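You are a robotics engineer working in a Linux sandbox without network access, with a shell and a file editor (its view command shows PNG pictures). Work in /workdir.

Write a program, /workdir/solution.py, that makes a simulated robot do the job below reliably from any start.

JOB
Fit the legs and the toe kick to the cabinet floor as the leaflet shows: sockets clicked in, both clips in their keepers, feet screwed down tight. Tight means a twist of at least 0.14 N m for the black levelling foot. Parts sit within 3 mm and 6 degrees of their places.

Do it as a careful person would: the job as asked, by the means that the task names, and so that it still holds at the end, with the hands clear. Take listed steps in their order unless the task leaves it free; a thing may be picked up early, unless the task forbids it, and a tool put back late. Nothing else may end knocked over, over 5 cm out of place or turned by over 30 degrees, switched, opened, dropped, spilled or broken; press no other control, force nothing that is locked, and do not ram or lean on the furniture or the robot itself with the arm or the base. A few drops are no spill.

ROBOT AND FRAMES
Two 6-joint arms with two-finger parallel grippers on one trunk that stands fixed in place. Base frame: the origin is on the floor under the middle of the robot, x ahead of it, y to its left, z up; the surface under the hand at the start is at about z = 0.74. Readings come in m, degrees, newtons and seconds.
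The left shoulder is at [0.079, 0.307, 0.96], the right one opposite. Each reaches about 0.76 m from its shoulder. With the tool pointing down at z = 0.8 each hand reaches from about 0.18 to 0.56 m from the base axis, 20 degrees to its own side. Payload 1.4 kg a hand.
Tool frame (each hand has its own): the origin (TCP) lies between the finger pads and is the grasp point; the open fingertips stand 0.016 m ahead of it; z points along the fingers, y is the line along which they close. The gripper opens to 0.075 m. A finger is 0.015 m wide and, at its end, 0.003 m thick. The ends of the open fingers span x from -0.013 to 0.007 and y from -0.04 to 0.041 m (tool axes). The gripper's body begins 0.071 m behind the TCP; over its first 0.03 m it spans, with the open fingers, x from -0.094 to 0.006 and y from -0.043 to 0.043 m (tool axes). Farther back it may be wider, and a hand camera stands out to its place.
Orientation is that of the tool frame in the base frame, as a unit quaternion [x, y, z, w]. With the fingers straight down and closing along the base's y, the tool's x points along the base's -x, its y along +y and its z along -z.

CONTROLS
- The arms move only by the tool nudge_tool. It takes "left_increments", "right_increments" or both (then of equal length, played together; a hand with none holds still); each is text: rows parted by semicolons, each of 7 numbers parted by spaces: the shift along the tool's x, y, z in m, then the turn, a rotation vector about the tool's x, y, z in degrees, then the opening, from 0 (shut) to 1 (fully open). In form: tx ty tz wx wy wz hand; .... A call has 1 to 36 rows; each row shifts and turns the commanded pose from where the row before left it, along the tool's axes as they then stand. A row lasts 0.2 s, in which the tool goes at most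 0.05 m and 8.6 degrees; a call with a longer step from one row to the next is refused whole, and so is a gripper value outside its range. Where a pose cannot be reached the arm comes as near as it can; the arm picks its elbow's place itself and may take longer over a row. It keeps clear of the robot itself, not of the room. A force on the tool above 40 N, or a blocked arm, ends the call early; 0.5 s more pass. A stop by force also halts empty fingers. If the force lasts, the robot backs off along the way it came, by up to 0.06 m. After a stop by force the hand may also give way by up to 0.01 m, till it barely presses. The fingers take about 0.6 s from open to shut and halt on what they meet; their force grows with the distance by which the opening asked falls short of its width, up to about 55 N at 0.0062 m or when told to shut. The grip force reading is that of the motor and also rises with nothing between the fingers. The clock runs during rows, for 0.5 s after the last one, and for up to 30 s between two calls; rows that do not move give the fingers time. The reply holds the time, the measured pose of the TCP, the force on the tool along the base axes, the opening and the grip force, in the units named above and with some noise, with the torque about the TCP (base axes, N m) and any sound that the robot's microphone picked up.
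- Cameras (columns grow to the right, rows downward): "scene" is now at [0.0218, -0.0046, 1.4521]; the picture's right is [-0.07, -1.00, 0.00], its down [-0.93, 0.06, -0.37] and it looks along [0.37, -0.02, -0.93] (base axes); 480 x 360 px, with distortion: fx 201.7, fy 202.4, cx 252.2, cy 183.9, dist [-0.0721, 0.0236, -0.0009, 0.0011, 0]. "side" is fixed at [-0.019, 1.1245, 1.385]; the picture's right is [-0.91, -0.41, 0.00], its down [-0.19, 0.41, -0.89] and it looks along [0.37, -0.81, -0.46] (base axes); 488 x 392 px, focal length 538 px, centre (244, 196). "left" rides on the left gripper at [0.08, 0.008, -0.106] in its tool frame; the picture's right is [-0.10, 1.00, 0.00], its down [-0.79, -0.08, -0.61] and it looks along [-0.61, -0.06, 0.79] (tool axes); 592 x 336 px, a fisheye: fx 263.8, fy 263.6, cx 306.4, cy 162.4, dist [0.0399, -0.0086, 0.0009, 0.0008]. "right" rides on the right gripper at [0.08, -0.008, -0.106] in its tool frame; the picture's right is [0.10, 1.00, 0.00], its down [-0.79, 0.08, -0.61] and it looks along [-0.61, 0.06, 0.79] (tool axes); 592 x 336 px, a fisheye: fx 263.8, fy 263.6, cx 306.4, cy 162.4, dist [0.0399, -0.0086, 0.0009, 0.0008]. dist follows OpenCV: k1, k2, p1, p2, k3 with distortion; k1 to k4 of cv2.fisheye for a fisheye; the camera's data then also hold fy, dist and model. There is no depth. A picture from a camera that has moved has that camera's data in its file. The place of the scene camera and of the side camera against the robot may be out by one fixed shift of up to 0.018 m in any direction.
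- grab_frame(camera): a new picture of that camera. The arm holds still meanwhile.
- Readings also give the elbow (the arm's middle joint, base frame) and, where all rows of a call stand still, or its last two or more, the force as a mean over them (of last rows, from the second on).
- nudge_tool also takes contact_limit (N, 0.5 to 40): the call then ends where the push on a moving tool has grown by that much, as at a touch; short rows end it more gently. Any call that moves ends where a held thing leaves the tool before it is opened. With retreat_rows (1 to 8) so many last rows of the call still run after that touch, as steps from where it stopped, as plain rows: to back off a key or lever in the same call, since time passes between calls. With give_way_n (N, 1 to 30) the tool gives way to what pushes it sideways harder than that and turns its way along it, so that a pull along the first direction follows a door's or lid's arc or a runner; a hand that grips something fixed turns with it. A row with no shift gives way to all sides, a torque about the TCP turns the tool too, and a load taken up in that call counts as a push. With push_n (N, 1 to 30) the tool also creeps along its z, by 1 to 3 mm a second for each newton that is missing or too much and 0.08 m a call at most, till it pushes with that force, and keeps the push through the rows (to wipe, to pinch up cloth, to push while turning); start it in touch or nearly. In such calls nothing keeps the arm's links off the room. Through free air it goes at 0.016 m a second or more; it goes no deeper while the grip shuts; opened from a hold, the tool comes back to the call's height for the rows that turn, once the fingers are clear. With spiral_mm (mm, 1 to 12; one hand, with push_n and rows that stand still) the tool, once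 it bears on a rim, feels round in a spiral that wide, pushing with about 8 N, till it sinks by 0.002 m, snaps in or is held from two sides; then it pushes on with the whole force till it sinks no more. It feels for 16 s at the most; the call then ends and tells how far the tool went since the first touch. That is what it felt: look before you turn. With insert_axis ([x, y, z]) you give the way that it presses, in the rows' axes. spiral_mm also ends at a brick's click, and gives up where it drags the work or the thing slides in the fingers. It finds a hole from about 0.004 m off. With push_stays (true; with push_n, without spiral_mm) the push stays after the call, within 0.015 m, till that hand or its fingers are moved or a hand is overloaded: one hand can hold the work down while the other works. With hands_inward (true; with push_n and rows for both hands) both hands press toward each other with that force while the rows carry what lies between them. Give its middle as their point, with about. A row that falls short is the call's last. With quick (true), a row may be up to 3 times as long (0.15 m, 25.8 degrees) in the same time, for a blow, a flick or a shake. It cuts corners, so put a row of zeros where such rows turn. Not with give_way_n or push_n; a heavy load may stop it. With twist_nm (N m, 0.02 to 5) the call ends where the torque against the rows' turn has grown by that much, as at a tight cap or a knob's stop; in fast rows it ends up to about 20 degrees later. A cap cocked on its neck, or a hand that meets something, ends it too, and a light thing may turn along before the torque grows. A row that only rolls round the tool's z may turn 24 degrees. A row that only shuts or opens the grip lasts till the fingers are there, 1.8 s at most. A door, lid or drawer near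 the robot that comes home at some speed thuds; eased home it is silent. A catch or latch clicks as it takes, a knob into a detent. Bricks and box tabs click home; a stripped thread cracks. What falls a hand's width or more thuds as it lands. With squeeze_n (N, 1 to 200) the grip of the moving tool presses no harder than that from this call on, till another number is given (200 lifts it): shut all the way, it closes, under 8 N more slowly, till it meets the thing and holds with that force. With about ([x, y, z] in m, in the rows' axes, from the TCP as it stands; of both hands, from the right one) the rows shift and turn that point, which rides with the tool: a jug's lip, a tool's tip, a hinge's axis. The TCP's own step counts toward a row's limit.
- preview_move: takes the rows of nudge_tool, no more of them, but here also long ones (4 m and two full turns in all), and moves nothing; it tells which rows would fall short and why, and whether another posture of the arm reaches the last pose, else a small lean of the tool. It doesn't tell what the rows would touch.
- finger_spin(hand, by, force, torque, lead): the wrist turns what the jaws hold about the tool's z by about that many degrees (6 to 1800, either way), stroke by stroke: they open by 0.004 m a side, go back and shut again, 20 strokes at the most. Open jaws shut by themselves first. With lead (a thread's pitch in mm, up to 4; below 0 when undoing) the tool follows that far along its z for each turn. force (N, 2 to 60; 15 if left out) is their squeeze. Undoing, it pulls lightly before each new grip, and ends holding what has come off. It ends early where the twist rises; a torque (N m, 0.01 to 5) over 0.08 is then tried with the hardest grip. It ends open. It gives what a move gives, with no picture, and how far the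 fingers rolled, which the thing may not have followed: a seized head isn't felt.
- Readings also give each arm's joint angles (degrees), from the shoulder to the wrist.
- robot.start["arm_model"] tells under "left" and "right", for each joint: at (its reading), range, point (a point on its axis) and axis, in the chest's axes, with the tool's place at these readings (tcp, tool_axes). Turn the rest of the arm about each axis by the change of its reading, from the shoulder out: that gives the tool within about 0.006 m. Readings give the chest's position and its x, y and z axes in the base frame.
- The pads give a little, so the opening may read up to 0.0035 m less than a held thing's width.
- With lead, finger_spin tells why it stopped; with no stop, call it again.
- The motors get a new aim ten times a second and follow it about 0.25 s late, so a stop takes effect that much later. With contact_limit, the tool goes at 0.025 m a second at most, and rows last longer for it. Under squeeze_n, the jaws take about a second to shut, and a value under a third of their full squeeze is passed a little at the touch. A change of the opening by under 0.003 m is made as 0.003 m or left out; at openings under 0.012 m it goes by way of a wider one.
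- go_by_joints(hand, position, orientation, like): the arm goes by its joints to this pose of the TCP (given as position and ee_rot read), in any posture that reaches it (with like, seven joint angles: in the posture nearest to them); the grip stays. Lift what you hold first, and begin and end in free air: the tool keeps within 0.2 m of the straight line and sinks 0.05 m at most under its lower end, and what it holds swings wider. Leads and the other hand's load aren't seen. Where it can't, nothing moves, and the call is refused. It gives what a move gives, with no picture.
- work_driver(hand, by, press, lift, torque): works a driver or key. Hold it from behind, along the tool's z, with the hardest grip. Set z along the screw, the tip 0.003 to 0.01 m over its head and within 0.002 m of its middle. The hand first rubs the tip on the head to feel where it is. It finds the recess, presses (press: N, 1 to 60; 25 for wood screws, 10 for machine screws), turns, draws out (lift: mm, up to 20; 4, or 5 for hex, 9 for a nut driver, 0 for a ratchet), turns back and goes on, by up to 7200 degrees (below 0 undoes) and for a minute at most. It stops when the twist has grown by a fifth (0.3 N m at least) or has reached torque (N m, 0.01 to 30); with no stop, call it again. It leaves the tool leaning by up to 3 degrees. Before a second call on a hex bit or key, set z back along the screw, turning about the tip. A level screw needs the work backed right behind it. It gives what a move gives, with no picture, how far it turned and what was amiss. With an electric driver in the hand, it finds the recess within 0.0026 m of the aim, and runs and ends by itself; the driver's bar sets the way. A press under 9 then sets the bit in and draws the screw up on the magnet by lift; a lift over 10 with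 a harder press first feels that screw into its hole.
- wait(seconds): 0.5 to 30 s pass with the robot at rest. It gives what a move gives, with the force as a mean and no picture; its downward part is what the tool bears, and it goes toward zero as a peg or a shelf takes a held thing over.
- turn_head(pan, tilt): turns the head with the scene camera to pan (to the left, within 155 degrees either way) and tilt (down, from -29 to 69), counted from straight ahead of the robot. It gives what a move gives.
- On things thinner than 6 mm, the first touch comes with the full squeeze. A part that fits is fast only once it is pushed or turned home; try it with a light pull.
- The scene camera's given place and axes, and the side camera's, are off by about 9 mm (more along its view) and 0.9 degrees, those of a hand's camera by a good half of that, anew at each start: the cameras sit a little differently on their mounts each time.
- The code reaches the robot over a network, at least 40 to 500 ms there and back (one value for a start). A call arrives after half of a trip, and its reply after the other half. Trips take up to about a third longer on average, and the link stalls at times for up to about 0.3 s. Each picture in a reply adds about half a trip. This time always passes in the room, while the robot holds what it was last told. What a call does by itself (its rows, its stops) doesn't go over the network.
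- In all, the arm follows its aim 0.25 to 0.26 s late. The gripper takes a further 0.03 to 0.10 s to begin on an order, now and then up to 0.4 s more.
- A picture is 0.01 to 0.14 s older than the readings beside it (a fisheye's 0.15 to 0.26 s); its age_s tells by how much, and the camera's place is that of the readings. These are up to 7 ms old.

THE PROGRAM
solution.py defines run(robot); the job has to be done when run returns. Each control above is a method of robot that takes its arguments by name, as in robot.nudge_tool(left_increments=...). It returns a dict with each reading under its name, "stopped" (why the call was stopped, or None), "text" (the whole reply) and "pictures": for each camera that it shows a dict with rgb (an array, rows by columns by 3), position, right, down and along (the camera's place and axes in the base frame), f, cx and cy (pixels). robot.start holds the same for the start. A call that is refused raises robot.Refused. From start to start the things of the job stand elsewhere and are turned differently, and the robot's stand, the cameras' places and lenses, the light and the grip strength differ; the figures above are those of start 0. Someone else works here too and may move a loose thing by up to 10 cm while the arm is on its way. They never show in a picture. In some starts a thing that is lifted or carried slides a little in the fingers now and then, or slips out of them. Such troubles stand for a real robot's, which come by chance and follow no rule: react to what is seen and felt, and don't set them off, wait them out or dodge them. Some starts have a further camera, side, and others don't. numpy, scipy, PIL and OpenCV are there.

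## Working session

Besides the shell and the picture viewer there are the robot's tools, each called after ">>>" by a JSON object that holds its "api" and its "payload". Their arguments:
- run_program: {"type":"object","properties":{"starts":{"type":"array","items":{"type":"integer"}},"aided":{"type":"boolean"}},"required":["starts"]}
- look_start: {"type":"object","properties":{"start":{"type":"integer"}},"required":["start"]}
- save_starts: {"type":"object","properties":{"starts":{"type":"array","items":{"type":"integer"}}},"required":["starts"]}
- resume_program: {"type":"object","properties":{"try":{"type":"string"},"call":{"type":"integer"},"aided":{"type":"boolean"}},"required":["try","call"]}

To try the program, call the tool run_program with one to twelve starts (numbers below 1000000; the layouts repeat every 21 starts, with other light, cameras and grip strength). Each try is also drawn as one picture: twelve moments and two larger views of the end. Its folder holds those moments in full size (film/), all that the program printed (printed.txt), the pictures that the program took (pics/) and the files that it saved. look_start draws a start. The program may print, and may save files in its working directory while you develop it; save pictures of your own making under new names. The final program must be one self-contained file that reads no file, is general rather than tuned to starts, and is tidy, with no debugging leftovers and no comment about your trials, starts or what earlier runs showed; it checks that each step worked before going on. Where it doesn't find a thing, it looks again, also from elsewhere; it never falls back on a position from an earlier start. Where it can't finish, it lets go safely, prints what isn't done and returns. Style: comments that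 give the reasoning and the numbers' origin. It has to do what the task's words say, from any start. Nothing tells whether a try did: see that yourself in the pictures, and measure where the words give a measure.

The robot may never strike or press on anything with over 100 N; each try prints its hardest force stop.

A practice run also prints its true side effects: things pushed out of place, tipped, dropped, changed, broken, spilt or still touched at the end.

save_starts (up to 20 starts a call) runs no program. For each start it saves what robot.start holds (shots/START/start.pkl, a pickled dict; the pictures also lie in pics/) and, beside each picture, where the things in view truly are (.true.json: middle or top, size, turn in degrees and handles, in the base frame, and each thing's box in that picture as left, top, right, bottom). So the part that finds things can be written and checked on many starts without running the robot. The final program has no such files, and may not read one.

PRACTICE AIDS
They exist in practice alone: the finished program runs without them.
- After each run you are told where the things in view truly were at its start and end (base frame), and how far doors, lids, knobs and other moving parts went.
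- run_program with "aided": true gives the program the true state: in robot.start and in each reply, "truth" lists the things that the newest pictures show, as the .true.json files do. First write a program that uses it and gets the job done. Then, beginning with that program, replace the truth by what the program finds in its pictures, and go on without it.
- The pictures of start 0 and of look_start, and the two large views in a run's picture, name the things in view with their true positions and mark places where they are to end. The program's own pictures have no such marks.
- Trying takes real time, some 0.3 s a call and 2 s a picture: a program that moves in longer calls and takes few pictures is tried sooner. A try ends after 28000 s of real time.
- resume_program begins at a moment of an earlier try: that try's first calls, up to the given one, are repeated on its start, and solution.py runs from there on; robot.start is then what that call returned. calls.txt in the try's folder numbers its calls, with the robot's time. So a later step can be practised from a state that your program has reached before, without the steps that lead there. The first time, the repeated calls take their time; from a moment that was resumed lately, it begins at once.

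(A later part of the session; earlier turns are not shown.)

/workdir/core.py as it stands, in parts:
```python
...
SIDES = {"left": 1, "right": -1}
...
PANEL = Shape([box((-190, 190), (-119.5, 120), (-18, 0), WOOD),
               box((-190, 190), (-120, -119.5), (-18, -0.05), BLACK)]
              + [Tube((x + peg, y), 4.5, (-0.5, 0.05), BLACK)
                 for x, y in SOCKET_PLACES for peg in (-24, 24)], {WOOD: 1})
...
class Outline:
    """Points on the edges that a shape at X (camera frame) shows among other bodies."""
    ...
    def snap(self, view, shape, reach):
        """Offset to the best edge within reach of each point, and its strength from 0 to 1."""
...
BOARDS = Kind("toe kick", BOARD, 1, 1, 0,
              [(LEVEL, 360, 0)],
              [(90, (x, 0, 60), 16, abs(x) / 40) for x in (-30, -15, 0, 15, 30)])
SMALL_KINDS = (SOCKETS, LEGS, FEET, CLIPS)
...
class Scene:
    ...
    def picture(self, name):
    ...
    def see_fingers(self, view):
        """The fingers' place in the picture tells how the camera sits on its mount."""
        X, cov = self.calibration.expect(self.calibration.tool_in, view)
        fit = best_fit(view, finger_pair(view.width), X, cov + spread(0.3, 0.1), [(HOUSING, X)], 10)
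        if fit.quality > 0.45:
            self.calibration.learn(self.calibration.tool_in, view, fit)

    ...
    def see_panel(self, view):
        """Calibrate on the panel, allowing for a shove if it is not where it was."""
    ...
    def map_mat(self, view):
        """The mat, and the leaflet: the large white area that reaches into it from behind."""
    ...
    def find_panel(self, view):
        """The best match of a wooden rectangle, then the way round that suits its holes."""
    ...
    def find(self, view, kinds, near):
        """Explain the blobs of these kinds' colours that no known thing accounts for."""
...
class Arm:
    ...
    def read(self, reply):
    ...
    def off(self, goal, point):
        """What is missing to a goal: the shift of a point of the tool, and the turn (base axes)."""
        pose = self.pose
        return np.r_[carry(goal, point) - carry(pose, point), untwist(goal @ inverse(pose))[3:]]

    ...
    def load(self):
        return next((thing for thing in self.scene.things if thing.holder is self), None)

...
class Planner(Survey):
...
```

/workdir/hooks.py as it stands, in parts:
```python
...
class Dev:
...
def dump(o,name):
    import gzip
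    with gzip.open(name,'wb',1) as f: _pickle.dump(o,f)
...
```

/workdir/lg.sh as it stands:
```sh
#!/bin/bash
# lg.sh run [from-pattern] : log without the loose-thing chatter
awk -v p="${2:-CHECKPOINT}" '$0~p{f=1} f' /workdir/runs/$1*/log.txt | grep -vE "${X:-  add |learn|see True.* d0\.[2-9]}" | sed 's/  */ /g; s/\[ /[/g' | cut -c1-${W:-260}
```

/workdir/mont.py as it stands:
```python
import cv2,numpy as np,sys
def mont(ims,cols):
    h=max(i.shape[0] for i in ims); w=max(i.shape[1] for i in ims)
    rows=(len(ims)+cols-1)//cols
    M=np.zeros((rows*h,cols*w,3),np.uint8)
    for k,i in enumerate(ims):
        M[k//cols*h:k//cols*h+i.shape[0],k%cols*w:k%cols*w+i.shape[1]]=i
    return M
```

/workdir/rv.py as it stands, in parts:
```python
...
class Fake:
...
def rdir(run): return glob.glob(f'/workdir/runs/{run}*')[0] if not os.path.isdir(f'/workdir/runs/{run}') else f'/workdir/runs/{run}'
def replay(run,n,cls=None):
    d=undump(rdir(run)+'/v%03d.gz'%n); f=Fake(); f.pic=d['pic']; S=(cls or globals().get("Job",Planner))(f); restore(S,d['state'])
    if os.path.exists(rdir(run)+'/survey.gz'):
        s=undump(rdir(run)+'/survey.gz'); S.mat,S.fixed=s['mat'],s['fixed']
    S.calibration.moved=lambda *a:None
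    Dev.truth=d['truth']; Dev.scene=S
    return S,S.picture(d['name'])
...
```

```bash
cd /workdir && cat src/p6_arm.py src/p7_survey.py src/p8_plan.py src/p9_job.py
```

```text
# -------------------------------------------------------------------------------------- arms

# N m per radian, from the joints' deflection under known loads.
STIFFNESS = np.array([330, 330, 370, 13.5, 13, 8])


class Arm:
    """One arm. Aim is the pose last commanded and read_pose the one that the motors tell;
    pose is where the tool truly is, as far as the calibration knows."""

    def __init__(self, name, scene):
        self.name, self.side, self.scene = name, SIDES[name], scene
        self.read(scene.robot.start)
        self.aim, self.opening = self.read_pose, FULL_OPENING

    def read(self, reply):
        def value(key):
            return np.array(reply[f"{self.name}_{key}"], float)

        self.read_pose = shift(value("position"))
        self.read_pose[:3, :3] = Rotation.from_quat(value("ee_rot")).as_matrix()
        q, s = value("joint angles"), self.side
        self.joints = np.array([-s * q[0], q[1], q[3], q[4], s * (q[5] - 90), s * q[6]])
        self.width, self.force = float(value("gripper_width")), value("force")

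    @property
    def pose(self):
        return self.scene.calibration.correction(self.name, self.joints) @ self.read_pose

    def joints_at(self, M):
        """The joint readings at which the tool truly is at M."""
        calibration = self.scene.calibration
        return joints_for(self.side, inverse(calibration.base(self.name)) @ M) - calibration.offsets(self.name)

    def pose_at(self, q):
        calibration = self.scene.calibration
        return calibration.base(self.name) @ tool_at(self.side, q + calibration.offsets(self.name))

    def call(self, control, **arguments):
        reply = getattr(self.scene.robot, control)(**arguments)
        for arm in self.scene.arms.values():
            arm.read(reply)
        return reply

    def send(self, aims, opening=None, rest=0, **options):
        """Command these poses in turn, then some rows of rest. The reply's "short" tells
        whether the call ended early."""
        self.opening = self.opening if opening is None else min(opening, FULL_OPENING)
        steps, last = [], self.aim
        for aim in aims:
            distance, angle = gap(last, aim)
            # A row may go 0.05 m and 8.6 degrees.
            for pose in between(last, aim, 1 + int(max(distance / 0.04, angle / 8))):
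                steps.append(untwist(inverse(last) @ pose))
                last = pose
        steps += [np.zeros(6)] * rest
        for k in range(0, len(steps), 36):
            rows = "; ".join("%.5f %.5f %.5f %.3f %.3f %.3f %.4f"
                             % (*d[:3], *np.degrees(d[3:]), self.opening / FULL_OPENING)
                             for d in steps[k:k + 36])
            reply = self.call("nudge_tool", **{self.name + "_increments": rows}, **options)
            reply["short"] = bool(reply["stopped"]) or "out of reach" in reply["text"]
            if reply["short"]:
                last = self.read_pose
                break
        self.aim = last
        return reply

    def as_read(self, M):
        return inverse(self.scene.calibration.correction(self.name, self.joints_at(M))) @ M

    def follow(self, poses, opening=None, rest=1):
        """Go through true poses in free air."""
        reply = self.send([self.as_read(M) for M in poses], opening, rest)
        if reply["short"]:
            raise Trouble(f"the {self.name} arm was stopped on its way: {reply['stopped'] or 'out of reach'}")

    def off(self, goal, point):
        """What is missing to a goal: the shift of a point of the tool, and the turn (base axes)."""
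        pose = self.pose
        return np.r_[carry(goal, point) - carry(pose, point), untwist(goal @ inverse(pose))[3:]]

    def nudged(self, motion, point):
        """The aim after such a motion."""
        centre = carry(self.aim, point)
        return shift(centre) @ twist(motion) @ shift(-centre) @ self.aim

    def settle(self, goal, point=PAD, within=0.001, degrees=1.0, tries=6):
        """Friction leaves the tool millimetres from its aim: move the aim until it is there."""
        for _ in range(tries):
            off = self.off(goal, point)
            if norm(off[:2]) < within and abs(off[2]) < 0.0015 and np.degrees(norm(off[3:])) < degrees:
                return True
            if self.send([self.nudged(off, point)], rest=1)["short"]:
                break
        return False

    def bent(self, pose, point, force, torque=(0, 0, 0)):
        """The aim at which the soft joints, held at a true pose, exert a force at a point of the
        tool and a torque (base axes)."""
        q = self.joints_at(pose)
        return tool_at(self.side, q + np.degrees(jacobian(self.side, q, point).T @ np.r_[force, torque] / STIFFNESS))

    # -- finding a way

    @property
    def load(self):
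        return next((thing for thing in self.scene.things if thing.holder is self), None)

    def points(self, opening):
        """Points of the hand and of what it holds, in the tool frame."""
        if self.load is None:
            return hand_points(opening)
        return np.vstack([hand_points(self.width), carry(self.load.X, self.load.kind.points)])

    def route(self, goal, opening):
        """A way up and out of the present pose, across by the joints, and down to the goal."""
        obstacles = Obstacles(self.scene.heights())
        points = np.vstack([self.points(opening), self.points(self.opening)])

        def ways_out(M):
            outward = unit((M[:3, 3] - shoulder(self.side)) * [1, 1, 0])
            for up, out in itertools.product((0, 0.025, 0.05, 0.08, 0.12, 0.17, 0.23),
                                             (0, -0.04, -0.09, -0.15, 0.04, 0.09)):
                way = np.array(between(M, shift(up * UP + out * outward) @ M, 6 if up or out else 1))
                q = self.joints_at(way)
                # Straight up nothing can be in the way.
                if joint_room(q).min() > min(1, joint_room(self.joints_at(M)) - 0.01) and (
                        not out or obstacles.level(carry(way, points), 0.004).min() >= 2):
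                    yield up + 1.5 * abs(out), list(way), q[-1]

        pairs = sorted(itertools.product(ways_out(self.pose), list(ways_out(goal))),
                       key=lambda pair: pair[0][0] + pair[1][0])
        for margin, level in ((0.025, 5), (0.012, 3)):
            for (_, up, first), (_, down, last) in pairs:
                across = self.pose_at(np.linspace(first, last, 3 + int(np.abs(last - first).max() / 2)))
                if obstacles.level(carry(across, points), margin).min() >= level:
                    return thinned([self.pose, *up, *across, *down[::-1], goal])
        raise Trouble(f"no free way for the {self.name} hand")

    def travel(self, goal, opening=None):
        """Go to a pose in free air; the other arm gets out of the way first."""
        for other in self.scene.arms.values():
            if other is not self and gap(goal, self.home)[0] > 0.01:
                other.park()
        opening = self.opening if opening is None else opening
        self.follow(self.route(goal, opening), opening, rest=2)

    @property
    def home(self):
        """Beside the robot, out of the head camera's view of the table."""
        return hand_pose((0.16, 0.52 * self.side, 1.0), 60 * self.side, 0)

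    def park(self):
        if gap(self.pose, self.home)[0] > 0.04:
            self.travel(self.home)

    def view_point(self, point, distance, heading=None):
        """Go where the tool points at a place from a distance. That puts the place into the
        half of the picture that the fingers leave free."""
        headings, pitches, nearer = (a.ravel() for a in np.meshgrid(
            np.arange(-180, 180, 15), np.arange(-20, 61, 10), (0, 0.05, 0.1, 0.16)))
        poses = hand_pose(point, headings, pitches) @ shift(np.outer(distance + nearer, -UP))
        q = self.joints_at(poses)
        cost = (pitches / 40) ** 2 + 12 * nearer + np.abs(q[:, 4]) / 60 + (
            np.abs(q[:, 5]) / 200 if heading is None else np.abs(q[:, 5] - heading) / 15)
        fit = np.flatnonzero(joint_room(q) > 6)
        fit = fit[Obstacles(self.scene.heights()).level(carry(poses[fit], self.points(FULL_OPENING)), 0.03) == 5]
        if not len(fit):
            raise Trouble(f"the {self.name} camera cannot get a view")
        self.travel(poses[fit[cost[fit].argmin()]], None if self.load else FULL_OPENING)


def thinned(poses):
    """As few of the poses as keep the steps within a row's length; corners stay."""
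    kept = [poses[0]]
    for before, pose, after in zip(poses, poses[1:], poses[2:]):
        distance, angle = gap(kept[-1], after)
        so_far, on = pose[:3, 3] - kept[-1][:3, 3], after[:3, 3] - pose[:3, 3]
        if distance > 0.035 or angle > 7.5 or (min(norm(so_far), norm(on)) > 0.001
                                               and unit(so_far) @ unit(on) < 0.8):
            kept.append(pose)
    return kept[1:] + [poses[-1]]


# ------------------------------------------------------------------------------------ survey

class Survey(Scene):
    """The scene together with the arms that go and look at it."""

    def __init__(self, robot):
        super().__init__(robot)
        self.arms = {name: Arm(name, self) for name in SIDES}

    def look(self, arm):
        view = self.picture(arm.name)
        self.see_panel(view)
        self.review(view)
        return view

    def overview(self):
        for arm in self.arms.values():
            arm.park()
        return self.picture("scene")

    def begin(self):
        # The hands start well above the table and go outward and back from there.
        for arm in self.arms.values():
            ends = joints_for(arm.side, np.array([arm.aim, arm.home]))
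            arm.follow(thinned(tool_at(arm.side, np.linspace(*ends, 30))))
        self.robot.turn_head(pan=0, tilt=62)
        view = self.picture("scene")
        self.map_mat(view)
        self.find_panel(view)
        self.map_fixtures(view)
        for arm in self.arms.values():
            self.calibrate(arm)
        # Now that the hands have placed the panel, the head's picture can be placed by it.
        view.pose = self.calibration.camera(view)
        self.map_mat(view)
        self.find(view, (BOARDS,), 2)
        self.find(view, SMALL_KINDS, 2)
        self.map_fixtures(view)
        for arm in reversed(self.arms.values()):
            self.inspect(arm)

    def calibrate(self, arm):
        """Views of the panel with the wrist turned three ways sort out the joints' errors."""
        for roll in (0, 70, -70):
            arm.view_point(self.panel[:3, 3] + mm(-30, 60 * arm.side, 0), 0.19, roll)
            view = self.picture(arm.name)
            self.see_fingers(view)
            self.see_panel(view)

    def inspect(self, arm):
        """Take a closer look at what only the head has seen on this arm's side."""
        for _ in range(8):
            rough = [t for t in self.loose() if t.seen_from > 0.6 and t.kind is not BOARDS
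                     and t.middle[1] * arm.side > 0]
            if not rough:
                return
            thing = min(rough, key=lambda t: norm(t.middle - arm.pose[:3, 3]))
            near = [t.middle for t in rough if norm(t.middle - thing.middle) < 0.16]
            arm.view_point(np.mean(near, 0), 0.16)
            self.look(arm)
            if thing in self.things:
                thing.seen_from = 0.59


# ---------------------------------------------------------------------------------- planning

HOVER = 0.05
# By how much the fingers stand wider than the part as they come and go.
GAPE = 0.014
# The cost of keeping none, one, ... all of the clearances from the things around.
CROWDING = np.array([np.inf, 5, 1.6, 0.6, 0.2, 0])


class Access:
    """For a part at a pose: what each grasp (columns) costs each arm (rows), and its tool pose."""

    def __init__(self, arms, kind, pose, obstacles, lift=HOVER):
        self.pose = pose
        tools = pose @ kind.alike[:, None] @ kind.grasps
        lean = 180 - tilt(tools)
        costs = np.full((len(arms),) + lean.shape, np.inf)
        for cost, arm in zip(costs, arms):
            near = np.nonzero(lean < 62)
            q = arm.joints_at(tools[near])
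            room = np.minimum(joint_room(q), joint_room(arm.joints_at(shift(lift * UP) @ tools[near])))
            # The wrist is soft, so a leaning tool presses badly; at the end of a range it
            # cannot correct its place.
            value = (lean[near] / 30) ** 2 + 6 / np.maximum(room, 1) + (q[:, 5] / 200) ** 2
            for width in np.unique(kind.widths):
                k = np.flatnonzero((room > 2) & (kind.widths[near[1]] == width))
                chosen = near[0][k], near[1][k]
                level = obstacles.level(carry(tools[chosen], hand_points(width + GAPE)), 0.001)
                cost[chosen] = value[k] + CROWDING[level]
        self.costs = costs.min(1)
        self.tools = tools[costs.argmin(1), np.arange(len(kind.grasps))]


class Move:
    """One pick and place: the tool's poses at both ends, and where the part is to be."""

    def __init__(self, arms, thing, start, target, costs):
        self.index = np.unravel_index(costs.argmin(), costs.shape)
        self.thing, self.arm, self.cost = thing, arms[self.index[0]], costs[self.index]
        self.pick, self.place, self.target = start.tools[self.index], target.tools[self.index], target.pose
        self.width = thing.kind.widths[self.index[1]]
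        self.final = False


class Planner(Survey):
    def seats(self, kind):
        """Poses of the fitted parts in the panel's frame."""
        if kind is BOARDS:
            return [shift(mm(0, -100, 0))]
        height = {SOCKETS: 0, LEGS: 4.5, CLIPS: 22, FEET: 82 - 14.6}[kind]
        return [shift(mm(x, y, height)) for x, y in SOCKET_PLACES[-kind.count:]]

    def spots(self, thing, heights):
        """Free, level places where a part can be put down to be taken in another way."""
        kind, found = thing.kind, []
        floor = np.where(self.mat, heights, 9).astype(np.float32)
        points = grid((200, 640), (-480, 480), (0, 0), 20)
        for R in rot(2, np.arange(0, 360 / len(kind.alike), 15 if kind is BOARDS else 45)):
            R, taken = R @ kind.rests[0][0], []
            outline = carry(R, kind.points)[::3]
            around = np.vstack([outline + step for step in grid((-14, 14), (-14, 14), (0, 0), 14)])
            under = floor[cells(points[:, None] + around)]
            # The middle of the table first, as both hands reach it.
            for k in sorted(np.flatnonzero(np.ptp(under, axis=1) < 0.002),
                            key=lambda k: norm(points[k] - [0.38, 0, 0])):
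                if under[k].max() < self.support(points[k]) + 0.002 and len(taken) < 14 \
                        and all(norm(points[k] - p) > 0.085 for p in taken):
                    taken.append(points[k])
                    found.append(shift(points[k] + self.support(points[k]) * UP) @ R)
        return found

    def plan(self, kind, seat):
        """The first move of the cheapest way to bring one of the loose parts to its seat."""
        arms = list(self.arms.values())
        goal = Access(arms, kind, seat, Obstacles(self.heights()), kind.stroke + 0.025)
        to_go = 2 * goal.costs + np.where(kind.costs > 1, np.inf, kind.costs)
        if not np.isfinite(to_go).any():
            raise Trouble(f"no hand reaches the seat of the {kind.name}")
        starts, moves = {}, []
        for thing in self.loose(kind):
            # A part that is measured as sunk into the table shows that the table is that much lower.
            sunk = max(0, TABLE - carry(thing.pose, kind.shape.points)[:, 2].min())
            start = starts[thing] = Access(arms, kind, thing.pose, Obstacles(self.heights([thing]) - sunk))
            # A hand that already hovers over a part keeps to its plan unless another is far better.
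            for costs, tools, arm in zip(start.costs, start.tools, arms):
                costs += np.minimum(norm((shift(HOVER * UP) @ tools - arm.pose)[:, :3].reshape(-1, 12)
                                         * np.tile([1, 1, 1, 10], 3)), 1)
            moves.append(Move(arms, thing, start, goal, start.costs + to_go))
            moves[-1].final = True
        if moves and min(move.cost for move in moves) < to_go.min() + 5:
            return min(moves, key=lambda move: move.cost)

        # Putting a part down on the way costs 4; twice is the most that is planned for.
        for thing, start in starts.items():
            if not np.isfinite(start.costs).any():
                continue
            heights = self.heights([thing])
            obstacles = Obstacles(heights)
            stages = [Access(arms, kind, X, obstacles) for X in self.spots(thing, heights)]
            onward = to_go
            for _ in range(2):
                values = [stage.costs + kind.costs + 4 + (stage.costs + onward).min() for stage in stages]
                onward = np.min([to_go, *values], 0)
            moves += [Move(arms, thing, start, stage, start.costs + value) for stage, value in zip(stages, values)]
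            if min(move.cost for move in moves) < to_go.min() + 10:
                break
        if not moves or not np.isfinite(min(move.cost for move in moves)):
            raise Trouble(f"no {kind.name} can be taken")
        return min(moves, key=lambda move: move.cost)


# --------------------------------------------------------------------------------------- job

class Job(Planner):
    def approach(self, kind, seat):
        """Hover, look and plan anew, until a picture from right above bears the plan out."""
        view = None
        for _ in range(8):
            move = self.plan(kind, self.panel @ seat)
            hover = shift(HOVER * UP) @ move.pick
            distance, angle = gap(move.arm.pose, hover)
            if view is not None and move.thing.seen_in is view and distance < 0.02 and angle < 20:
                return move
            move.arm.travel(hover, FULL_OPENING)
            view = self.look(move.arm)
        raise Trouble(f"no good view of a {kind.name}")

    def grasp(self, move):
        arm, thing = move.arm, move.thing
        obstacles = Obstacles(self.heights([thing]))
        openings = np.minimum(move.width + GAPE * np.array([1.5, 1]), FULL_OPENING)
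        levels = [min(3, obstacles.level(carry(move.pick[None], hand_points(w)), -0.002)[0]) for w in openings]
        arm.follow([shift(h * UP) @ move.pick for h in (HOVER, 0.025)], openings[np.argmax(levels)])
        arm.settle(shift(0.01 * UP) @ move.pick, tries=1)
        arm.settle(move.pick, within=0.0015, degrees=1.5, tries=4)
        arm.send([], 0, rest=2)
        if abs(arm.width - move.width + 0.0015) > 0.005:
            raise Trouble(f"the fingers closed to {arm.width:.3f} m on the {thing.kind.name}")
        # The pads centre the part and square it up, but leave it free to turn about their line.
        thing.holder, thing.X = arm, inverse(move.pick) @ thing.pose
        thing.cov = spread_in(spread((2, 0.7, 2), (2, 5, 3)), shift(-PAD) @ thing.X)
        arm.follow([shift(h * UP) @ arm.pose for h in (0.01, 0.025, HOVER)], rest=0)

    def see_load(self, view, thing):
        for slack in (spread((0.7, 0.3, 0.7), (0.5, 2, 0.5)), spread((4, 1, 4), (3, 12, 3))):
            if self.see(view, thing, spread_in(slack, shift(-PAD) @ thing.X)):
                return
        raise Trouble(f"the {thing.kind.name} is not in the fingers as it should be")

    def holding_at(self, thing, target):
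        """The tool's pose, near its present one, that brings its load to a target."""
        tools = target @ thing.kind.alike @ inverse(thing.X)
        return min(tools, key=lambda M: gap(M, thing.holder.pose)[1])

    def line_up(self, thing, seat):
        """Bring a part to just over its seat; the last picture is taken from a few mm above."""
        arm, stroke = thing.holder, thing.kind.stroke
        for height, within in ((0.008, 0.0015), (0.002, 0.0006)):
            view = self.picture(arm.name)
            self.see_panel(view)
            self.see_load(view, thing)
            goal = self.holding_at(thing, self.panel @ seat)
            arm.settle(shift((stroke + height) * UP) @ goal, thing.X[:3, 3], within, tries=8)
        return goal
```

```bash
cd /workdir && cat e3.py e4.py rv.py c3.py tp.py; ls runs shots; ls start0/pics
```

```text
def stat(A,goal,thing,tag):
    o=A.off(goal,thing.X[:3,3]); log(tag,'off',o[:3]*1000,np.degrees(o[3:]),'F',A.force,'w%.1f'%(A.width*1000),'aim-read',(A.aim-A.read_pose)[:3,3]*1000)
@guarded
def run(robot):
    S=Job(robot); S.begin(); dump(state(S),'survey.gz'); checkpoint(S)
    for kind in (SOCKETS,LEGS):
      for seat in sorted(S.seats(kind),key=lambda X:(S.panel@X)[1,3])[:2]:
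        m=S.approach(kind,seat); S.grasp(m); A,t=m.arm,m.thing; log('width',A.width)
        A.travel(shift((kind.stroke+0.025)*UP)@m.place)
        goal=S.line_up(t,seat); checkpoint(S)
        for k in range(5):
            A.send([A.nudged(np.r_[0,0,-0.003,0,0,0],PAD)],rest=1); stat(A,goal,t,'down')
        axis=list(-A.read_pose[2,:3])
        r=A.send([],rest=10,push_n=25,spiral_mm=4,insert_axis=axis); stat(A,goal,t,'push')
        v=S.picture(A.name); S.see_panel(v); S.see_load(v,t); log('in seat',fmt(inverse(S.panel@seat)@t.pose))
        A.aim=A.read_pose
        A.send([],m.width+GAPE,rest=3); t.hand_to(S.calibration)
        A.follow([shift(h*UP)@A.pose for h in (0.01,0.025,HOVER)],rest=2)
        v=S.picture(A.name); S.see_panel(v); S.see(v,t,spread(2,3)); log('let go',fmt(inverse(S.panel@seat)@t.pose))
    checkpoint(S)
@guarded
def run(robot):
    S=resumed(robot,*{8:('012_start8',53),3:('012_start3',46)}[_ST]); A=S.arms['right']; t=A.load
    seat=min(S.seats(SOCKETS),key=lambda X:norm((S.panel@X)[:3,3]-t.middle)); goal=S.holding_at(t,S.panel@seat); pt=t.X[:3,3]
    for F in (0,3,6,9,12,15,18,21,24,27,30,33,33,33):
        h=-A.off(goal,pt)[2]
        r=A.send([A.bent(shift((h-0.002*(F<7))*UP)@goal,pt,-F*UP)],rest=2); stat(A,goal,t,'F%d'%F)
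        if r['short']: log(r['text']); break
    v=S.picture(A.name); S.see_panel(v); S.see_load(v,t); log('in seat',fmt(inverse(S.panel@seat)@t.pose)); log(Dev.truth[0],[u for u in Dev.truth if norm(u['centre']-t.middle)<0.03])
    for F in (0,-3,-6,-9,0):
        r=A.send([A.bent(A.pose,pt,-F*UP)],rest=2); stat(A,goal,t,'F%d'%F)
# replay helper: scene + view of picture n of a run
import sys,os,glob
os.environ['OMP_NUM_THREADS']='1'
from mont import mont
_src=open('/workdir/core.py').read(); _h=open('/workdir/hooks.py').read()
_h=_h.replace("_LOG=open('log.txt','w',buffering=1)","import sys; _LOG=sys.stdout").replace("_ST=int(_os.getcwd().split('start')[-1].split('_')[0])","_ST=0")
_h=_h.replace("@wrap(Scene,'picture')\n","")
exec(compile(_src,'core.py','exec')); exec(compile(_h,'hooks.py','exec'))
class Fake:
    start={f'{n}_{k}':v for n in SIDES for k,v in(('position',[0,0,0]),('ee_rot',[0,0,0,1]),('joint angles',[0]*7),('gripper_width',0),('force',[0]*3))}
    def grab_frame(s,camera): return {'pictures':{camera:s.pic}}
def rdir(run): return glob.glob(f'/workdir/runs/{run}*')[0] if not os.path.isdir(f'/workdir/runs/{run}') else f'/workdir/runs/{run}'
def replay(run,n,cls=None):
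    d=undump(rdir(run)+'/v%03d.gz'%n); f=Fake(); f.pic=d['pic']; S=(cls or globals().get("Job",Planner))(f); restore(S,d['state'])
    if os.path.exists(rdir(run)+'/survey.gz'):
        s=undump(rdir(run)+'/survey.gz'); S.mat,S.fixed=s['mat'],s['fixed']
    S.calibration.moved=lambda *a:None
    Dev.truth=d['truth']; Dev.scene=S
    return S,S.picture(d['name'])
def label(im,t): cv2.putText(im,str(t),(4,16),0,0.55,(0,255,255),2); return im
if __name__=='__main__':
    run=sys.argv[1]; ims=[]; s=float(os.environ.get('S',1.3)); raw=os.environ.get('RAW')
    for n in sys.argv[2:]:
        S,v=replay(run,int(n))
        if not raw and v.name in SIDES:
            log=lambda *a:None
            S.see_panel(v)
            for t in S.things:
                if t.holder is S.arms[v.name]: S.see(v,t,spread(2,3))
        im=draw(v,[] if raw=='2' else S.bodies(v),s)
        if os.environ.get('CROP'):
            x,y,w,h=[int(float(a)*s) for a in os.environ['CROP'].split(',')]; im=np.ascontiguousarray(im[y:y+h,x:x+w])
        ims.append(label(im,n))
    cv2.imwrite('/workdir/tmp/a.png',mont(ims,int(os.environ.get('C',2))))
from rv import *
import pickle
from scipy.optimize import least_squares
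np.set_printoptions(precision=2)
D=pickle.load(open('tmp/c1.pkl','rb'))
def grav(side,q):
    pts,tool=arm_chain(side,q); R=lambda p: norm((p-shoulder(side))[:2])
    com=carry(tool,[-0.044,0,-0.1]); J=jacobian(side,q,[-0.044,0,-0.1])[2]*0.8*9.8
    J[1]-=9.8*(1.0*R(pts[0])+1.0*(R(pts[0])+R(pts[1]))/2+0.5*R(pts[1])); J[2]-=9.8*(0.5+0.5)*(R(pts[1])-R(pts[0]))
    return J
for st,(tp,data) in D.items():
  for name in SIDES:
    side=SIDES[name]; dd=[d for d in data if d['name']==name]
    for k,d in enumerate(dd):
        d['g']=grav(side,d['q']); d['s']=np.sign(d['q']-dd[k-1]['q']); n=np.linalg.inv(d['info']/2+np.eye(6))+spread_in(spread(0.5,0.1),d['X']); d['W']=np.linalg.cholesky(np.linalg.inv(n)).T
    for model in ('base+size','base+size+grav2','base+size+back2'):
        def res(x,raw=False):
            P=shift(np.add(tp['centre'],[0,0,0.009]))@rot(2,tp['yaw']+x[12]); r=[]
            for d in dd:
                o=x[:6].copy(); B=np.eye(4); q=d['q']
                if 'grav' in model: o+=x[20:26]*d['g']
                if 'back' in model: o+=x[20:26]*d['s']
                if 'scale' in model: o+=x[13:19]*np.radians(q)
                if 'sincos' in model: o+=x[19:25]*np.sin(np.radians(q))+x[25:31]*np.cos(np.radians(q))
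                if 'base' in model: B=shift(shoulder(side))@twist(x[13:19]/100)@shift(-shoulder(side))
                a,b=tool_at(side,[q,q+o]); C=B@b@inverse(a)@d['given']@twist(x[6:12]/1000)
                XX=d['X'].copy(); XX[:3,3]*=1+x[19]/100; e=untwist(inverse(inverse(C)@P)@XX); r.append(untwist(inverse(C)@P@inverse(XX))*[1000,1000,1000,57,57,57] if raw else d['W']@e)
            return np.array(r) if raw else np.r_[np.ravel(r),x[12]/0.3,x[6:12]/8,x[13:]/3,x[:6]/5]
        s=least_squares(res,np.zeros(26 if '2' in model else 20),max_nfev=8); x=s.x
        print(st,name,model,'chi%.2f'%np.sqrt(np.mean(s.fun[:6*len(dd)]**2)),res(x,True).std(0),x[:6] if model in('off','off+grav') else '',x[13:19],x[19:],x[6:12])
from rv import *
import time
def hp(M,arm):
    q=arm.joints_at(M); return 'lean%.0f room%.0f roll%.0f'%(180-tilt(M),joint_room(q),q[5])
for run in sys.argv[1:]:
    S=Planner(Fake()); restore(S,undump(rdir(run)+'/survey.gz')); print('=====',run,S.panel[:2,3]*1000,yaw(S.panel))
    for a in S.arms.values(): a.joints=joints_for(a.side,a.home); a.read_pose=a.home
    for kind in (SOCKETS,LEGS,BOARDS,CLIPS,FEET):
        for seat in sorted(S.seats(kind),key=lambda X:-(S.panel@X)[0,3]):
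            out=[];t0=time.time()
            for _ in range(4):
                try: m=S.plan(kind,S.panel@seat)
                except Trouble as e:
                    out.append('FAIL '+str(e))
                    if S.loose(kind): t=S.loose(kind)[0]; out.append(str(t.middle*1000)); t.put(S.panel@seat); t.hand_to(S.calibration)
                    break
                out.append('%s c%.1f w%d %s -> %s%s'%(m.arm.name[0],m.cost,kind.costs[m.index[1]],hp(m.pick,m.arm),hp(m.place,m.arm),'' if m.final else ' at %s'%np.round(m.target[:2,3]*100).astype(int)))
                m.thing.put(m.target)
                if m.final: m.thing.hand_to(S.calibration); break
            if len(out)>1 or m.cost>8 or os.environ.get('V'): print(kind.name,np.round((S.panel@seat)[:2,3]*100).astype(int),' | '.join(out),'%.1fs'%(time.time()-t0))
runs:
003_start0
004_start0
005_start0
006_start3
007_start0
007_start14
007_start3
008_start14
008_start2
009_start3
009_start5
009_start8
010_start2
010_start3
011_start0
011_start12
011_start14
011_start2
011_start5
012_start3
012_start8
013_start8

shots:
0
1
10
11
12
13
14
15
16
17
18
19
2
20
21
22
23
3
4
5
6
7
8
9
000_left.json
000_left.png
000_right.json
000_right.png
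000_scene.json
000_scene.png
000_side.json
000_side.png
```

View /workdir/start0/pics/000_scene.png

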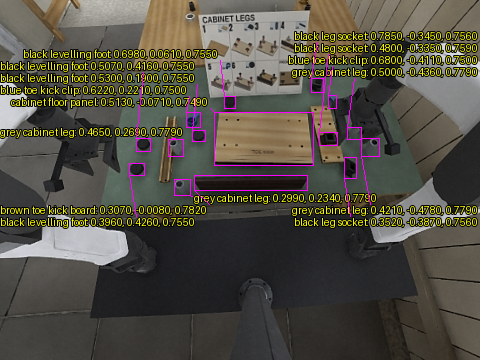

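```bash
cd /workdir && ls tmp pics | head -60; cat start0/pics/000_right.json; python3 -c "
import json
d=json.load(open('shots/0/pics/000_scene.true.json'))
print(d.keys())
for t in d['things']: print(t)
"; ls runs/012_start8 runs/012_start8/pics | head -60
```

```text
pics:

tmp:
a.png
b.png
c.png
c1.pkl
cal.pkl
col.pkl
d.png
h_0.png
h_12.png
h_14.png
h_2.png
h_5.png
m0.png
m1.png
parts.pkl
{"position": [0.2632, -0.3167, 1.0664], "right": [-0.1091, 0.994, 0.0043], "down": [0.788, 0.0839, 0.61], "along": [0.6059, 0.07, -0.7924], "f": 263.8, "cx": 306.4, "cy": 162.4, "fy": 263.6, "dist": [0.0399, -0.0086, 0.0009, 0.0008], "model": "fisheye", "age_s": 0.222}dict_keys(['time_s', 'things'])
{'name': 'cabinet floor panel', 'centre': [0.513, -0.071, 0.749], 'size': [0.38, 0.24, 0.018], 'yaw': -95.0, 'tilt': 0, 'foot_top_z': [0.74, 0.758], 'box': [214, 112, 313, 165]}
{'name': 'grey cabinet leg', 'centre': [0.465, 0.269, 0.779], 'size': [0.032, 0.032, 0.078], 'yaw': -39.0, 'tilt': 0, 'foot_top_z': [0.74, 0.818], 'box': [168, 139, 183, 156]}
{'name': 'grey cabinet leg', 'centre': [0.299, 0.234, 0.779], 'size': [0.032, 0.032, 0.078], 'yaw': -51.0, 'tilt': 0, 'foot_top_z': [0.74, 0.818], 'box': [174, 179, 190, 195]}
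{'name': 'grey cabinet leg', 'centre': [0.421, -0.478, 0.779], 'size': [0.032, 0.032, 0.078], 'yaw': -125.0, 'tilt': 0, 'foot_top_z': [0.74, 0.818], 'box': [361, 138, 379, 156]}
{'name': 'grey cabinet leg', 'centre': [0.5, -0.436, 0.779], 'size': [0.032, 0.032, 0.078], 'yaw': -87.0, 'tilt': 0, 'foot_top_z': [0.74, 0.818], 'box': [347, 127, 361, 139]}
{'name': 'blue toe kick clip', 'centre': [0.622, 0.221, 0.75], 'size': [0.042, 0.064, 0.02], 'yaw': 58.0, 'tilt': 0, 'foot_top_z': [0.74, 0.76], 'box': [186, 112, 200, 127]}
{'name': 'blue toe kick clip', 'centre': [0.68, -0.411, 0.75], 'size': [0.042, 0.064, 0.02], 'yaw': 116.0, 'tilt': 0, 'foot_top_z': [0.74, 0.76], 'box': [328, 95, 336, 108]}
{'name': 'brown toe kick board', 'centre': [0.307, -0.008, 0.782], 'size': [0.38, 0.028, 0.085], 'yaw': -93.0, 'tilt': 0, 'foot_top_z': [0.74, 0.825], 'box': [194, 175, 307, 190]}
{'name': 'black leg socket', 'centre': [0.352, -0.387, 0.756], 'size': [0.07, 0.044, 0.033], 'yaw': -14.0, 'tilt': 31, 'foot_top_z': [0.731, 0.781], 'box': [344, 157, 356, 178]}
{'name': 'black levelling foot', 'centre': [0.396, 0.426, 0.755], 'size': [0.048, 0.048, 0.031], 'yaw': -164.0, 'tilt': 0, 'foot_top_z': [0.74, 0.771], 'box': [129, 163, 144, 175]}
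{'name': 'black leg socket', 'centre': [0.48, -0.335, 0.759], 'size': [0.07, 0.044, 0.033], 'yaw': -90.0, 'tilt': 0, 'foot_top_z': [0.743, 0.776], 'box': [319, 132, 337, 145]}
{'name': 'black levelling foot', 'centre': [0.53, 0.19, 0.755], 'size': [0.048, 0.048, 0.031], 'yaw': 26.0, 'tilt': 0, 'foot_top_z': [0.74, 0.771], 'box': [192, 130, 205, 141]}
{'name': 'black leg socket', 'centre': [0.52, -0.519, 0.756], 'size': [0.07, 0.044, 0.033], 'yaw': -37.0, 'tilt': 0, 'foot_top_z': [0.74, 0.773]}
{'name': 'black levelling foot', 'centre': [0.507, 0.416, 0.755], 'size': [0.048, 0.048, 0.031], 'yaw': 15.0, 'tilt': 0, 'foot_top_z': [0.74, 0.771], 'box': [136, 138, 150, 151]}
{'name': 'black leg socket', 'centre': [0.785, -0.345, 0.756], 'size': [0.07, 0.044, 0.033], 'yaw': 161.0, 'tilt': 0, 'foot_top_z': [0.74, 0.773], 'box': [311, 78, 323, 92]}
{'name': 'black levelling foot', 'centre': [0.698, 0.061, 0.755], 'size': [0.048, 0.048, 0.031], 'yaw': 177.0, 'tilt': 0, 'foot_top_z': [0.74, 0.771], 'box': [224, 96, 235, 108]}
runs/012_start8:
calls.txt
cp_30.gz
cp_53.gz
film
film.png
log.txt
pics
printed.txt
solution.py
survey.gz
v001.gz
v002.gz
v003.gz
v004.gz
v005.gz
v006.gz
v007.gz
v008.gz
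v009.gz
v010.gz
v011.gz
v012.gz
v013.gz
v014.gz
v015.gz
v016.gz
v017.gz
v018.gz
v019.gz

runs/012_start8/pics:
000_left.json
000_left.png
000_right.json
000_right.png
000_scene.json
000_scene.png
000_side.json
000_side.png
005_scene.json
005_scene.png
008_left.json
008_left.png
010_left.json
010_left.png
013_left.json
013_left.png
018_right.json
018_right.png
020_right.json
020_right.png
023_right.json
023_right.png
026_right.json
026_right.png
028_right.json
028_right.png
031_right.json
031_right.png
```

```bash
cd /workdir && X="  add |see True.* d0\.[2-9]" W=200 ./lg.sh 012_start8 | head -80; cat c1.py
```

```text
 55 CHECKPOINT 30
 56 plan socket [382 -236 754] right c1.6 g8 w0.0 lean0 room27 roll-9 -> lean0 room31 roll-29 [364 -89 758] final 0.1s
 60 picture 14 right call 33
 60 learn panel_in q0.87 s0.86 n389 [-0.8 -0.6 -1.1] [-0.3 -0. 0.1] off [0.1 0.4 0.4 0.7 -2.2 -0.7] panel err [0.7 -3.2 -0.1] -0.7
 62 plan socket [381 -238 757] right c0.7 g8 w0.0 lean0 room27 roll-9 -> lean0 room32 roll-29 [364 -89 758] final 0.1s
 63 settle False 1 [0.4 -0.6 -1. ] [-0.1 0.1 0.1]
 63 settle True 1 [0.7 0.5 -0.9] [-0.1 -0.2 0.3]
 65 width 0.0412
 67 picture 15 right call 40
 67 learn panel_in q0.87 s0.86 n464 [1. -0.6 -0.3] [-0.2 -0.1 -0.1] off [0.2 0.5 0.3 0.7 -2.2 -0.7] panel err [0.8 -3.2 -0. ] -0.6
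 67 see True q0.66 s0.66 n196 c0.90 [0.7 -0.1 -0.3] [1.3 -0.1 0. ] socket [2 -2 -2] y-0 t1/1 d0.16
 71 settle True 4 [0.7 -0.5 -0.3] [0.3 -0. -0. ]
 71 picture 16 right call 45
 71 learn panel_in q0.74 s0.73 n508 [-0.3 -0.7 0.9] [-0. 0.1 0.1] off [0.1 0.5 0.2 0.9 -2.2 -0.7] panel err [0.8 -3.2 -0. ] -0.6
 72 see True q0.64 s0.62 n189 c0.91 [-0.8 -0.5 -0.8] [-1.7 0.4 -0.2] socket [3 -1 -3] y-1 t2/2 d0.16
 78 settle False 8 [-0.6 -0.1 -0.5] [0.1 0.2 -0. ]
 78 CHECKPOINT 53
 79 down off [-0.5 0.3 -12.4] [0.1 0.2 0.1] F [-0.1 0.5 0.7] w41.2 aim-read [0.4 1. -0.8]
 79 down off [-0.2 0.6 -8.9] [0.1 0. 0.1] F [-1.5 -1.8 0.1] w41.2 aim-read [0.6 1.2 -0.3]
 80 down off [-0. 0. -7.7] [0.2 0. -0. ] F [-2.7 -1.3 3. ] w41.2 aim-read [0.8 0.6 -2.1]
 81 down off [0.6 -0.3 -7. ] [0.3 -0.3 -0.2] F [-1.7 -2. 8.2] w41.2 aim-read [1.3 0.2 -4.4]
 82 down off [0.6 0.1 -6.7] [0.2 -0.2 -0.2] F [1.4 -0.5 12.6] w41.2 aim-read [1.3 0.6 -7. ]
 96 call 59 nudge_tool {'push_n': 25, 'spiral_mm': 4, 'insert_axis': [np.float64(-0.016362794298729527), np.float64(-0.05648254938697039), np.float64(0.9982694929614379)]} the right tool went since th
 96 push off [0.9 -0.2 -7. ] [0.5 -2.1 -1.2] F [0.2 -1.9 9.7] w41.2 aim-read [0.8 0.3 -7.3]
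 97 picture 17 right call 60
 97 learn panel_in q0.89 s0.86 n496 [-0.4 -0. -1.6] [0.1 -0.1 0.2] off [0.1 0.3 0.3 0.9 -2.1 -0.8] panel err [0.7 -3.2 -0. ] -0.6
 98 see True q0.69 s0.68 n202 c0.90 [0.3 -0.5 0.6] [0.1 0. 0. ] socket [2 -3 -2] y-1 t2/2 d0.16
 98 in seat [-0.3 -1. 8.7] [0.5 -3.5 -178.9]
 101 picture 18 right call 63
 101 learn panel_in q0.91 s0.90 n471 [-0.4 -0.9 1.1] [-0.1 0. -0. ] off [0.1 0.5 0.4 0.7 -2.2 -0.8] panel err [0.7 -3.2 -0. ] -0.6
 101 see False q0.38 s0.35 n118 c0.73 [0. 0. 0.] [0. 0. 0.] socket [-3 -7 1] y-0 t3/24 d0.16
 101 let go [4.2 -0.9 9.2] [2. -3.6 -178.4]
 101 plan socket [493 -411 755] right c2.2 g9 w0.0 lean8 room27 roll-70 -> lean7 room20 roll-23 [489 -84 758] final 0.1s
 104 picture 19 right call 65
 105 plan socket [493 -415 756] right c1.3 g9 w0.0 lean7 room26 roll-69 -> lean7 room20 roll-23 [489 -84 758] final 0.1s
 106 settle False 1 [-2.6 -0.2 0.6] [-0.5 0.4 0.2]
 108 settle False 4 [-0.7 2.1 -0.3] [0.4 0.1 0.2]
 109 Traceback (most recent call last):
 File "solution.py", line 1727, in run
 try: f(Spy(robot))
 ~^^^^^^^^^^^^
 File "solution.py", line 1747, in run
 m=S.approach(kind,seat); S.grasp(m); A,t=m.arm,m.thing; log('width',A.width)
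 ~~~~~~~^^^
 File "solution.py", line 1616, in grasp
 raise Trouble(f"the fingers closed to {arm.width:.3f} m on the {thing.kind.name}")
<run_path>.Trouble: the fingers closed to 0.058 m on the socket

from rv import *
import rv,pickle
from cam import load
rv.log=lambda *a:None
out={}
for st in (0,3,14):
    f=Fake(); S=Planner(f); d=load(f'007_start{st}',0); f.pic=d['pic']; Dev.scene=S; v=S.picture('scene'); S.map_mat(v); S.find_panel(v)
    tp=[t for t in d['truth'] if 'panel' in t['name']][0]; print(st,yaw(S.panel),tp)
    S.find(v,(BOARDS,),2); S.find(v,SMALL_KINDS,2); data=[]
    for i in range(1,45):
        d=load(f'007_start{st}',i); f.pic=d['pic']; A=S.arms[d['cam']]; A.read(d['read']); v=S.picture(d['cam'])
        if i%22 in(1,2,3): S.see_fingers(v)
        X,cov=S.calibration.expect(S.calibration.panel_in,v)
        if S.see_panel(v) and Dev.last.quality>0.7: data.append(dict(name=v.name,q=v.joints,given=v.given,tool=v.tool,X=Dev.last.X,info=Dev.last.info,i=i))
    print(len(data),panel_versus(S,[tp]),S.calibration.x[:6],S.calibration.x[18:24])
    out[st]=(tp,data)
pickle.dump(out,open('tmp/c1.pkl','wb'))
```

```bash
cd /workdir && S=2.6 C=1 ./rv.py 012_start8 17 2>/dev/null || S=2.6 C=1 python3 rv.py 012_start8 17; cp tmp/a.png tmp/b.png; S=2.6 C=1 RAW=2 python3 rv.py 012_start8 17; grep "call 59" runs/012_start8/log.txt
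```

```text
  96   call 59 nudge_tool {'push_n': 25, 'spiral_mm': 4, 'insert_axis': [np.float64(-0.016362794298729527), np.float64(-0.05648254938697039), np.float64(0.9982694929614379)]} the right tool went since the first touch: [-0.0001, 0.0002, -0.0001]
```

View /workdir/tmp/b.png

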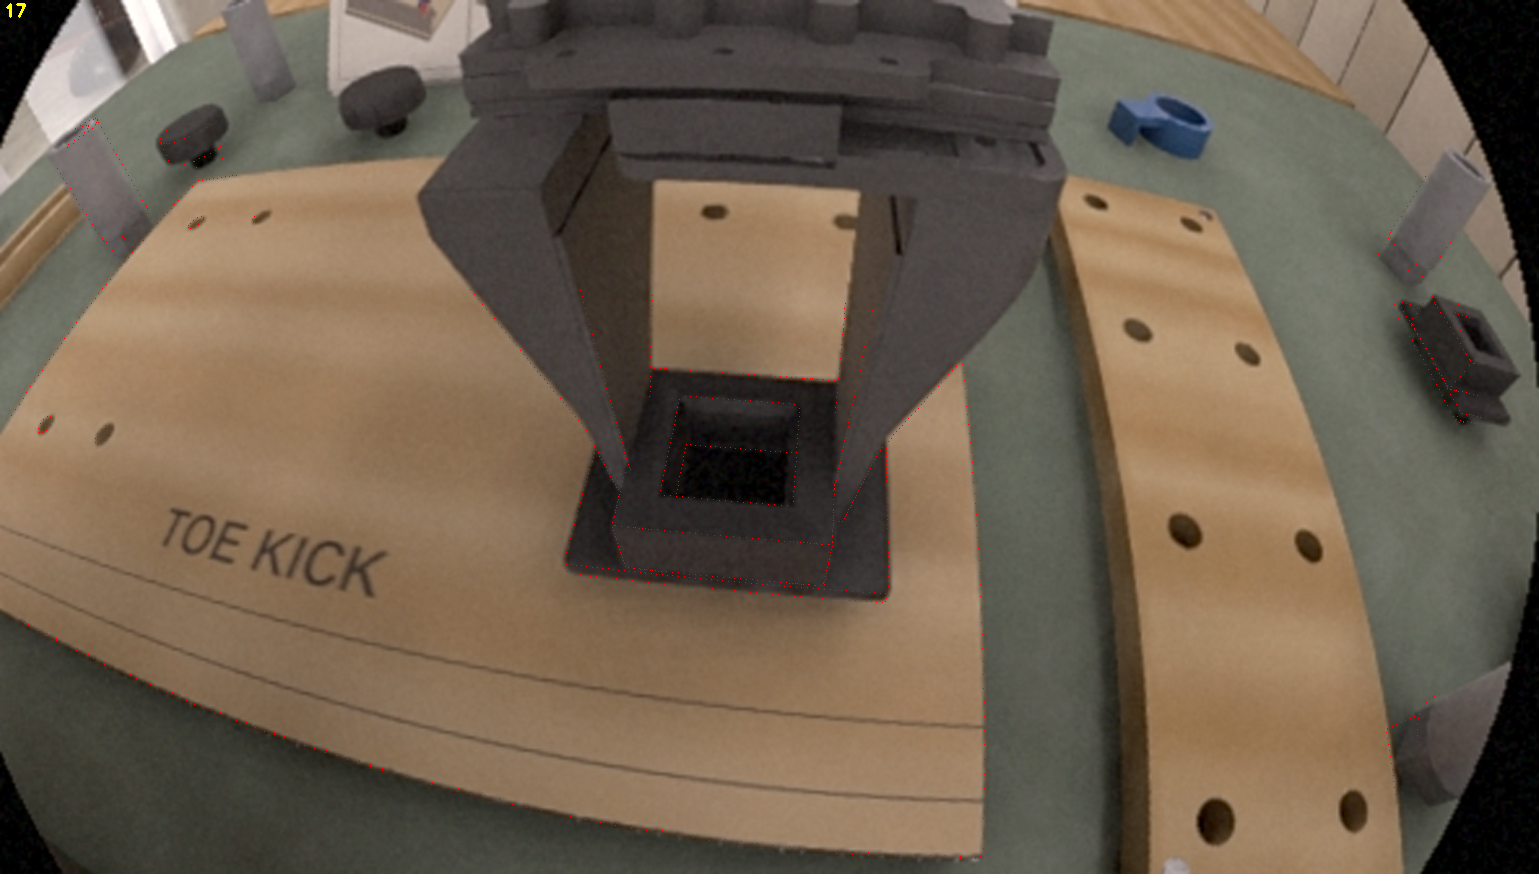

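```bash
cd /workdir && cat cam.py | head -40; cat > b1.py <<'E'
# collect panel edge points for bundle adjustment
from rv import *
import rv,pickle
from cam import load
rv.log=lambda *a:None
out={}
def pts(v,fit):
    o=Outline(v,PANEL,fit.X,fit.others,5); off,st=o.snap(v,PANEL,1.75)
    return dict(X=fit.X,local=o.local,uv=o.uv+off[:,None]*o.across,across=o.across,w=o.weight*st,inward=o.inward,sign=np.where(o.signed,np.sign(o.contrast[:,0]),0),f=v.focal,c=v.centre,k=v.dist)
for st in (0,3,14):
    f=Fake(); S=Planner(f); d=load(f'007_start{st}',0); f.pic=d['pic']; Dev.scene=S; v=S.picture('scene'); S.map_mat(v); S.find_panel(v)
    S.find(v,(BOARDS,),2); S.find(v,SMALL_KINDS,2)
    for i in range(1,45):
        d=load(f'007_start{st}',i); f.pic=d['pic']; A=S.arms[d['cam']]; A.read(d['read']); v=S.picture(d['cam'])
        if i%22 in(1,2,3): S.see_fingers(v)
        if S.see_panel(v) and Dev.last.quality>0.7: out.setdefault((st,v.name),[]).append(pts(v,Dev.last))
for run in ('012_start8','012_start3'):
    for g in sorted(glob.glob(rdir(run)+'/v*.gz')):
        S,v=replay(run,int(g[-6:-3]))
        if v.name in SIDES and S.see_panel(v) and Dev.last.quality>0.7: out.setdefault((run,v.name),[]).append(pts(v,Dev.last))
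pickle.dump(out,open('tmp/b1.pkl','wb'))
print({k:len(v) for k,v in out.items()})
E
time python3 b1.py
```

```text
import numpy as np, cv2, pickle, glob
from kin import *
class Cam:
    def __init__(s,p):
        s.rgb=p['rgb']; s.f=np.array([p['f'],p.get('fy',p['f'])]); s.c=np.array([p['cx'],p['cy']]); s.model=p.get('model'); s.k=np.array(p.get('dist',np.zeros(5)),float)
        u,_,vt=np.linalg.svd(np.c_[p['right'],p['down'],p['along']]); s.M=T(u@vt,p['position'])
    def pix(s,X):
        X=np.asarray(X,float); k=s.k
        if s.model=='fisheye':
            r=np.hypot(X[...,0],X[...,1])+1e-12; t=np.arctan2(r,X[...,2]); t2=t*t
            uv=X[...,:2]*(t*(1+t2*(k[0]+t2*(k[1]+t2*(k[2]+t2*k[3]))))/r)[...,None]
        else:
            x=X[...,0]/X[...,2]; y=X[...,1]/X[...,2]; r2=x*x+y*y; g=1+r2*(k[0]+r2*(k[1]+r2*k[4]))
            uv=np.stack([x*g+2*k[2]*x*y+k[3]*(r2+2*x*x),y*g+k[2]*(r2+2*y*y)+2*k[3]*x*y],-1)
        return uv*s.f+s.c
    def ray(s,uv):
        d=(np.asarray(uv,float)-s.c)/s.f; k=s.k
        if s.model=='fisheye':
            r=np.linalg.norm(d,axis=-1)+1e-12; t=r.copy()
            for _ in range(8): t2=t*t; t=r/(1+t2*(k[0]+t2*(k[1]+t2*(k[2]+t2*k[3]))))
            return np.concatenate([d*(np.sin(t)/r)[...,None],np.cos(t)[...,None]],-1)
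        x=d.copy()
        for _ in range(12):
            X=np.concatenate([x,np.ones(x.shape[:-1]+(1,))],-1); x=x+(d-(s.pix(X)-s.c)/s.f)
        X=np.concatenate([x,np.ones(x.shape[:-1]+(1,))],-1); return X/np.linalg.norm(X,axis=-1,keepdims=True)
    def proj(s,P,M=None):
        M=s.M if M is None else M
        return s.pix((np.asarray(P)-M[:3,3])@M[:3,:3])
    def onz(s,uv,z,M=None):
        M=s.M if M is None else M
        d=s.ray(uv)@M[:3,:3].T; return M[:3,3]+d*((z-M[2,3])/d[...,2])[...,None]
def load(run,i): return pickle.load(open(sorted(glob.glob(f'/workdir/runs/{run}*'))[-1]+f'/shot{i:03d}.pkl','rb'))
def xf(M,P): return np.asarray(P)@M[:3,:3].T+M[:3,3]
def ortho(c,F,x0,x1,y0,y1,res,M=None):
    X,Y=np.meshgrid(np.arange(x0,x1,res),np.arange(y1,y0,-res)); uv=c.proj(xf(F,np.stack([X,Y,0*X],-1)),M).astype(np.float32)
    return cv2.remap(c.rgb,uv[...,0],uv[...,1],cv2.INTER_CUBIC)
{(0, 'left'): 21, (0, 'right'): 19, (3, 'left'): 22, (3, 'right'): 22, (14, 'left'): 22, (14, 'right'): 22, ('012_start8', 'left'): 4, ('012_start8', 'right'): 11, ('012_start3', 'left'): 5, ('012_start3', 'right'): 24}
real	0m41.090s
user	0m40.386s
sys	0m0.550s
```

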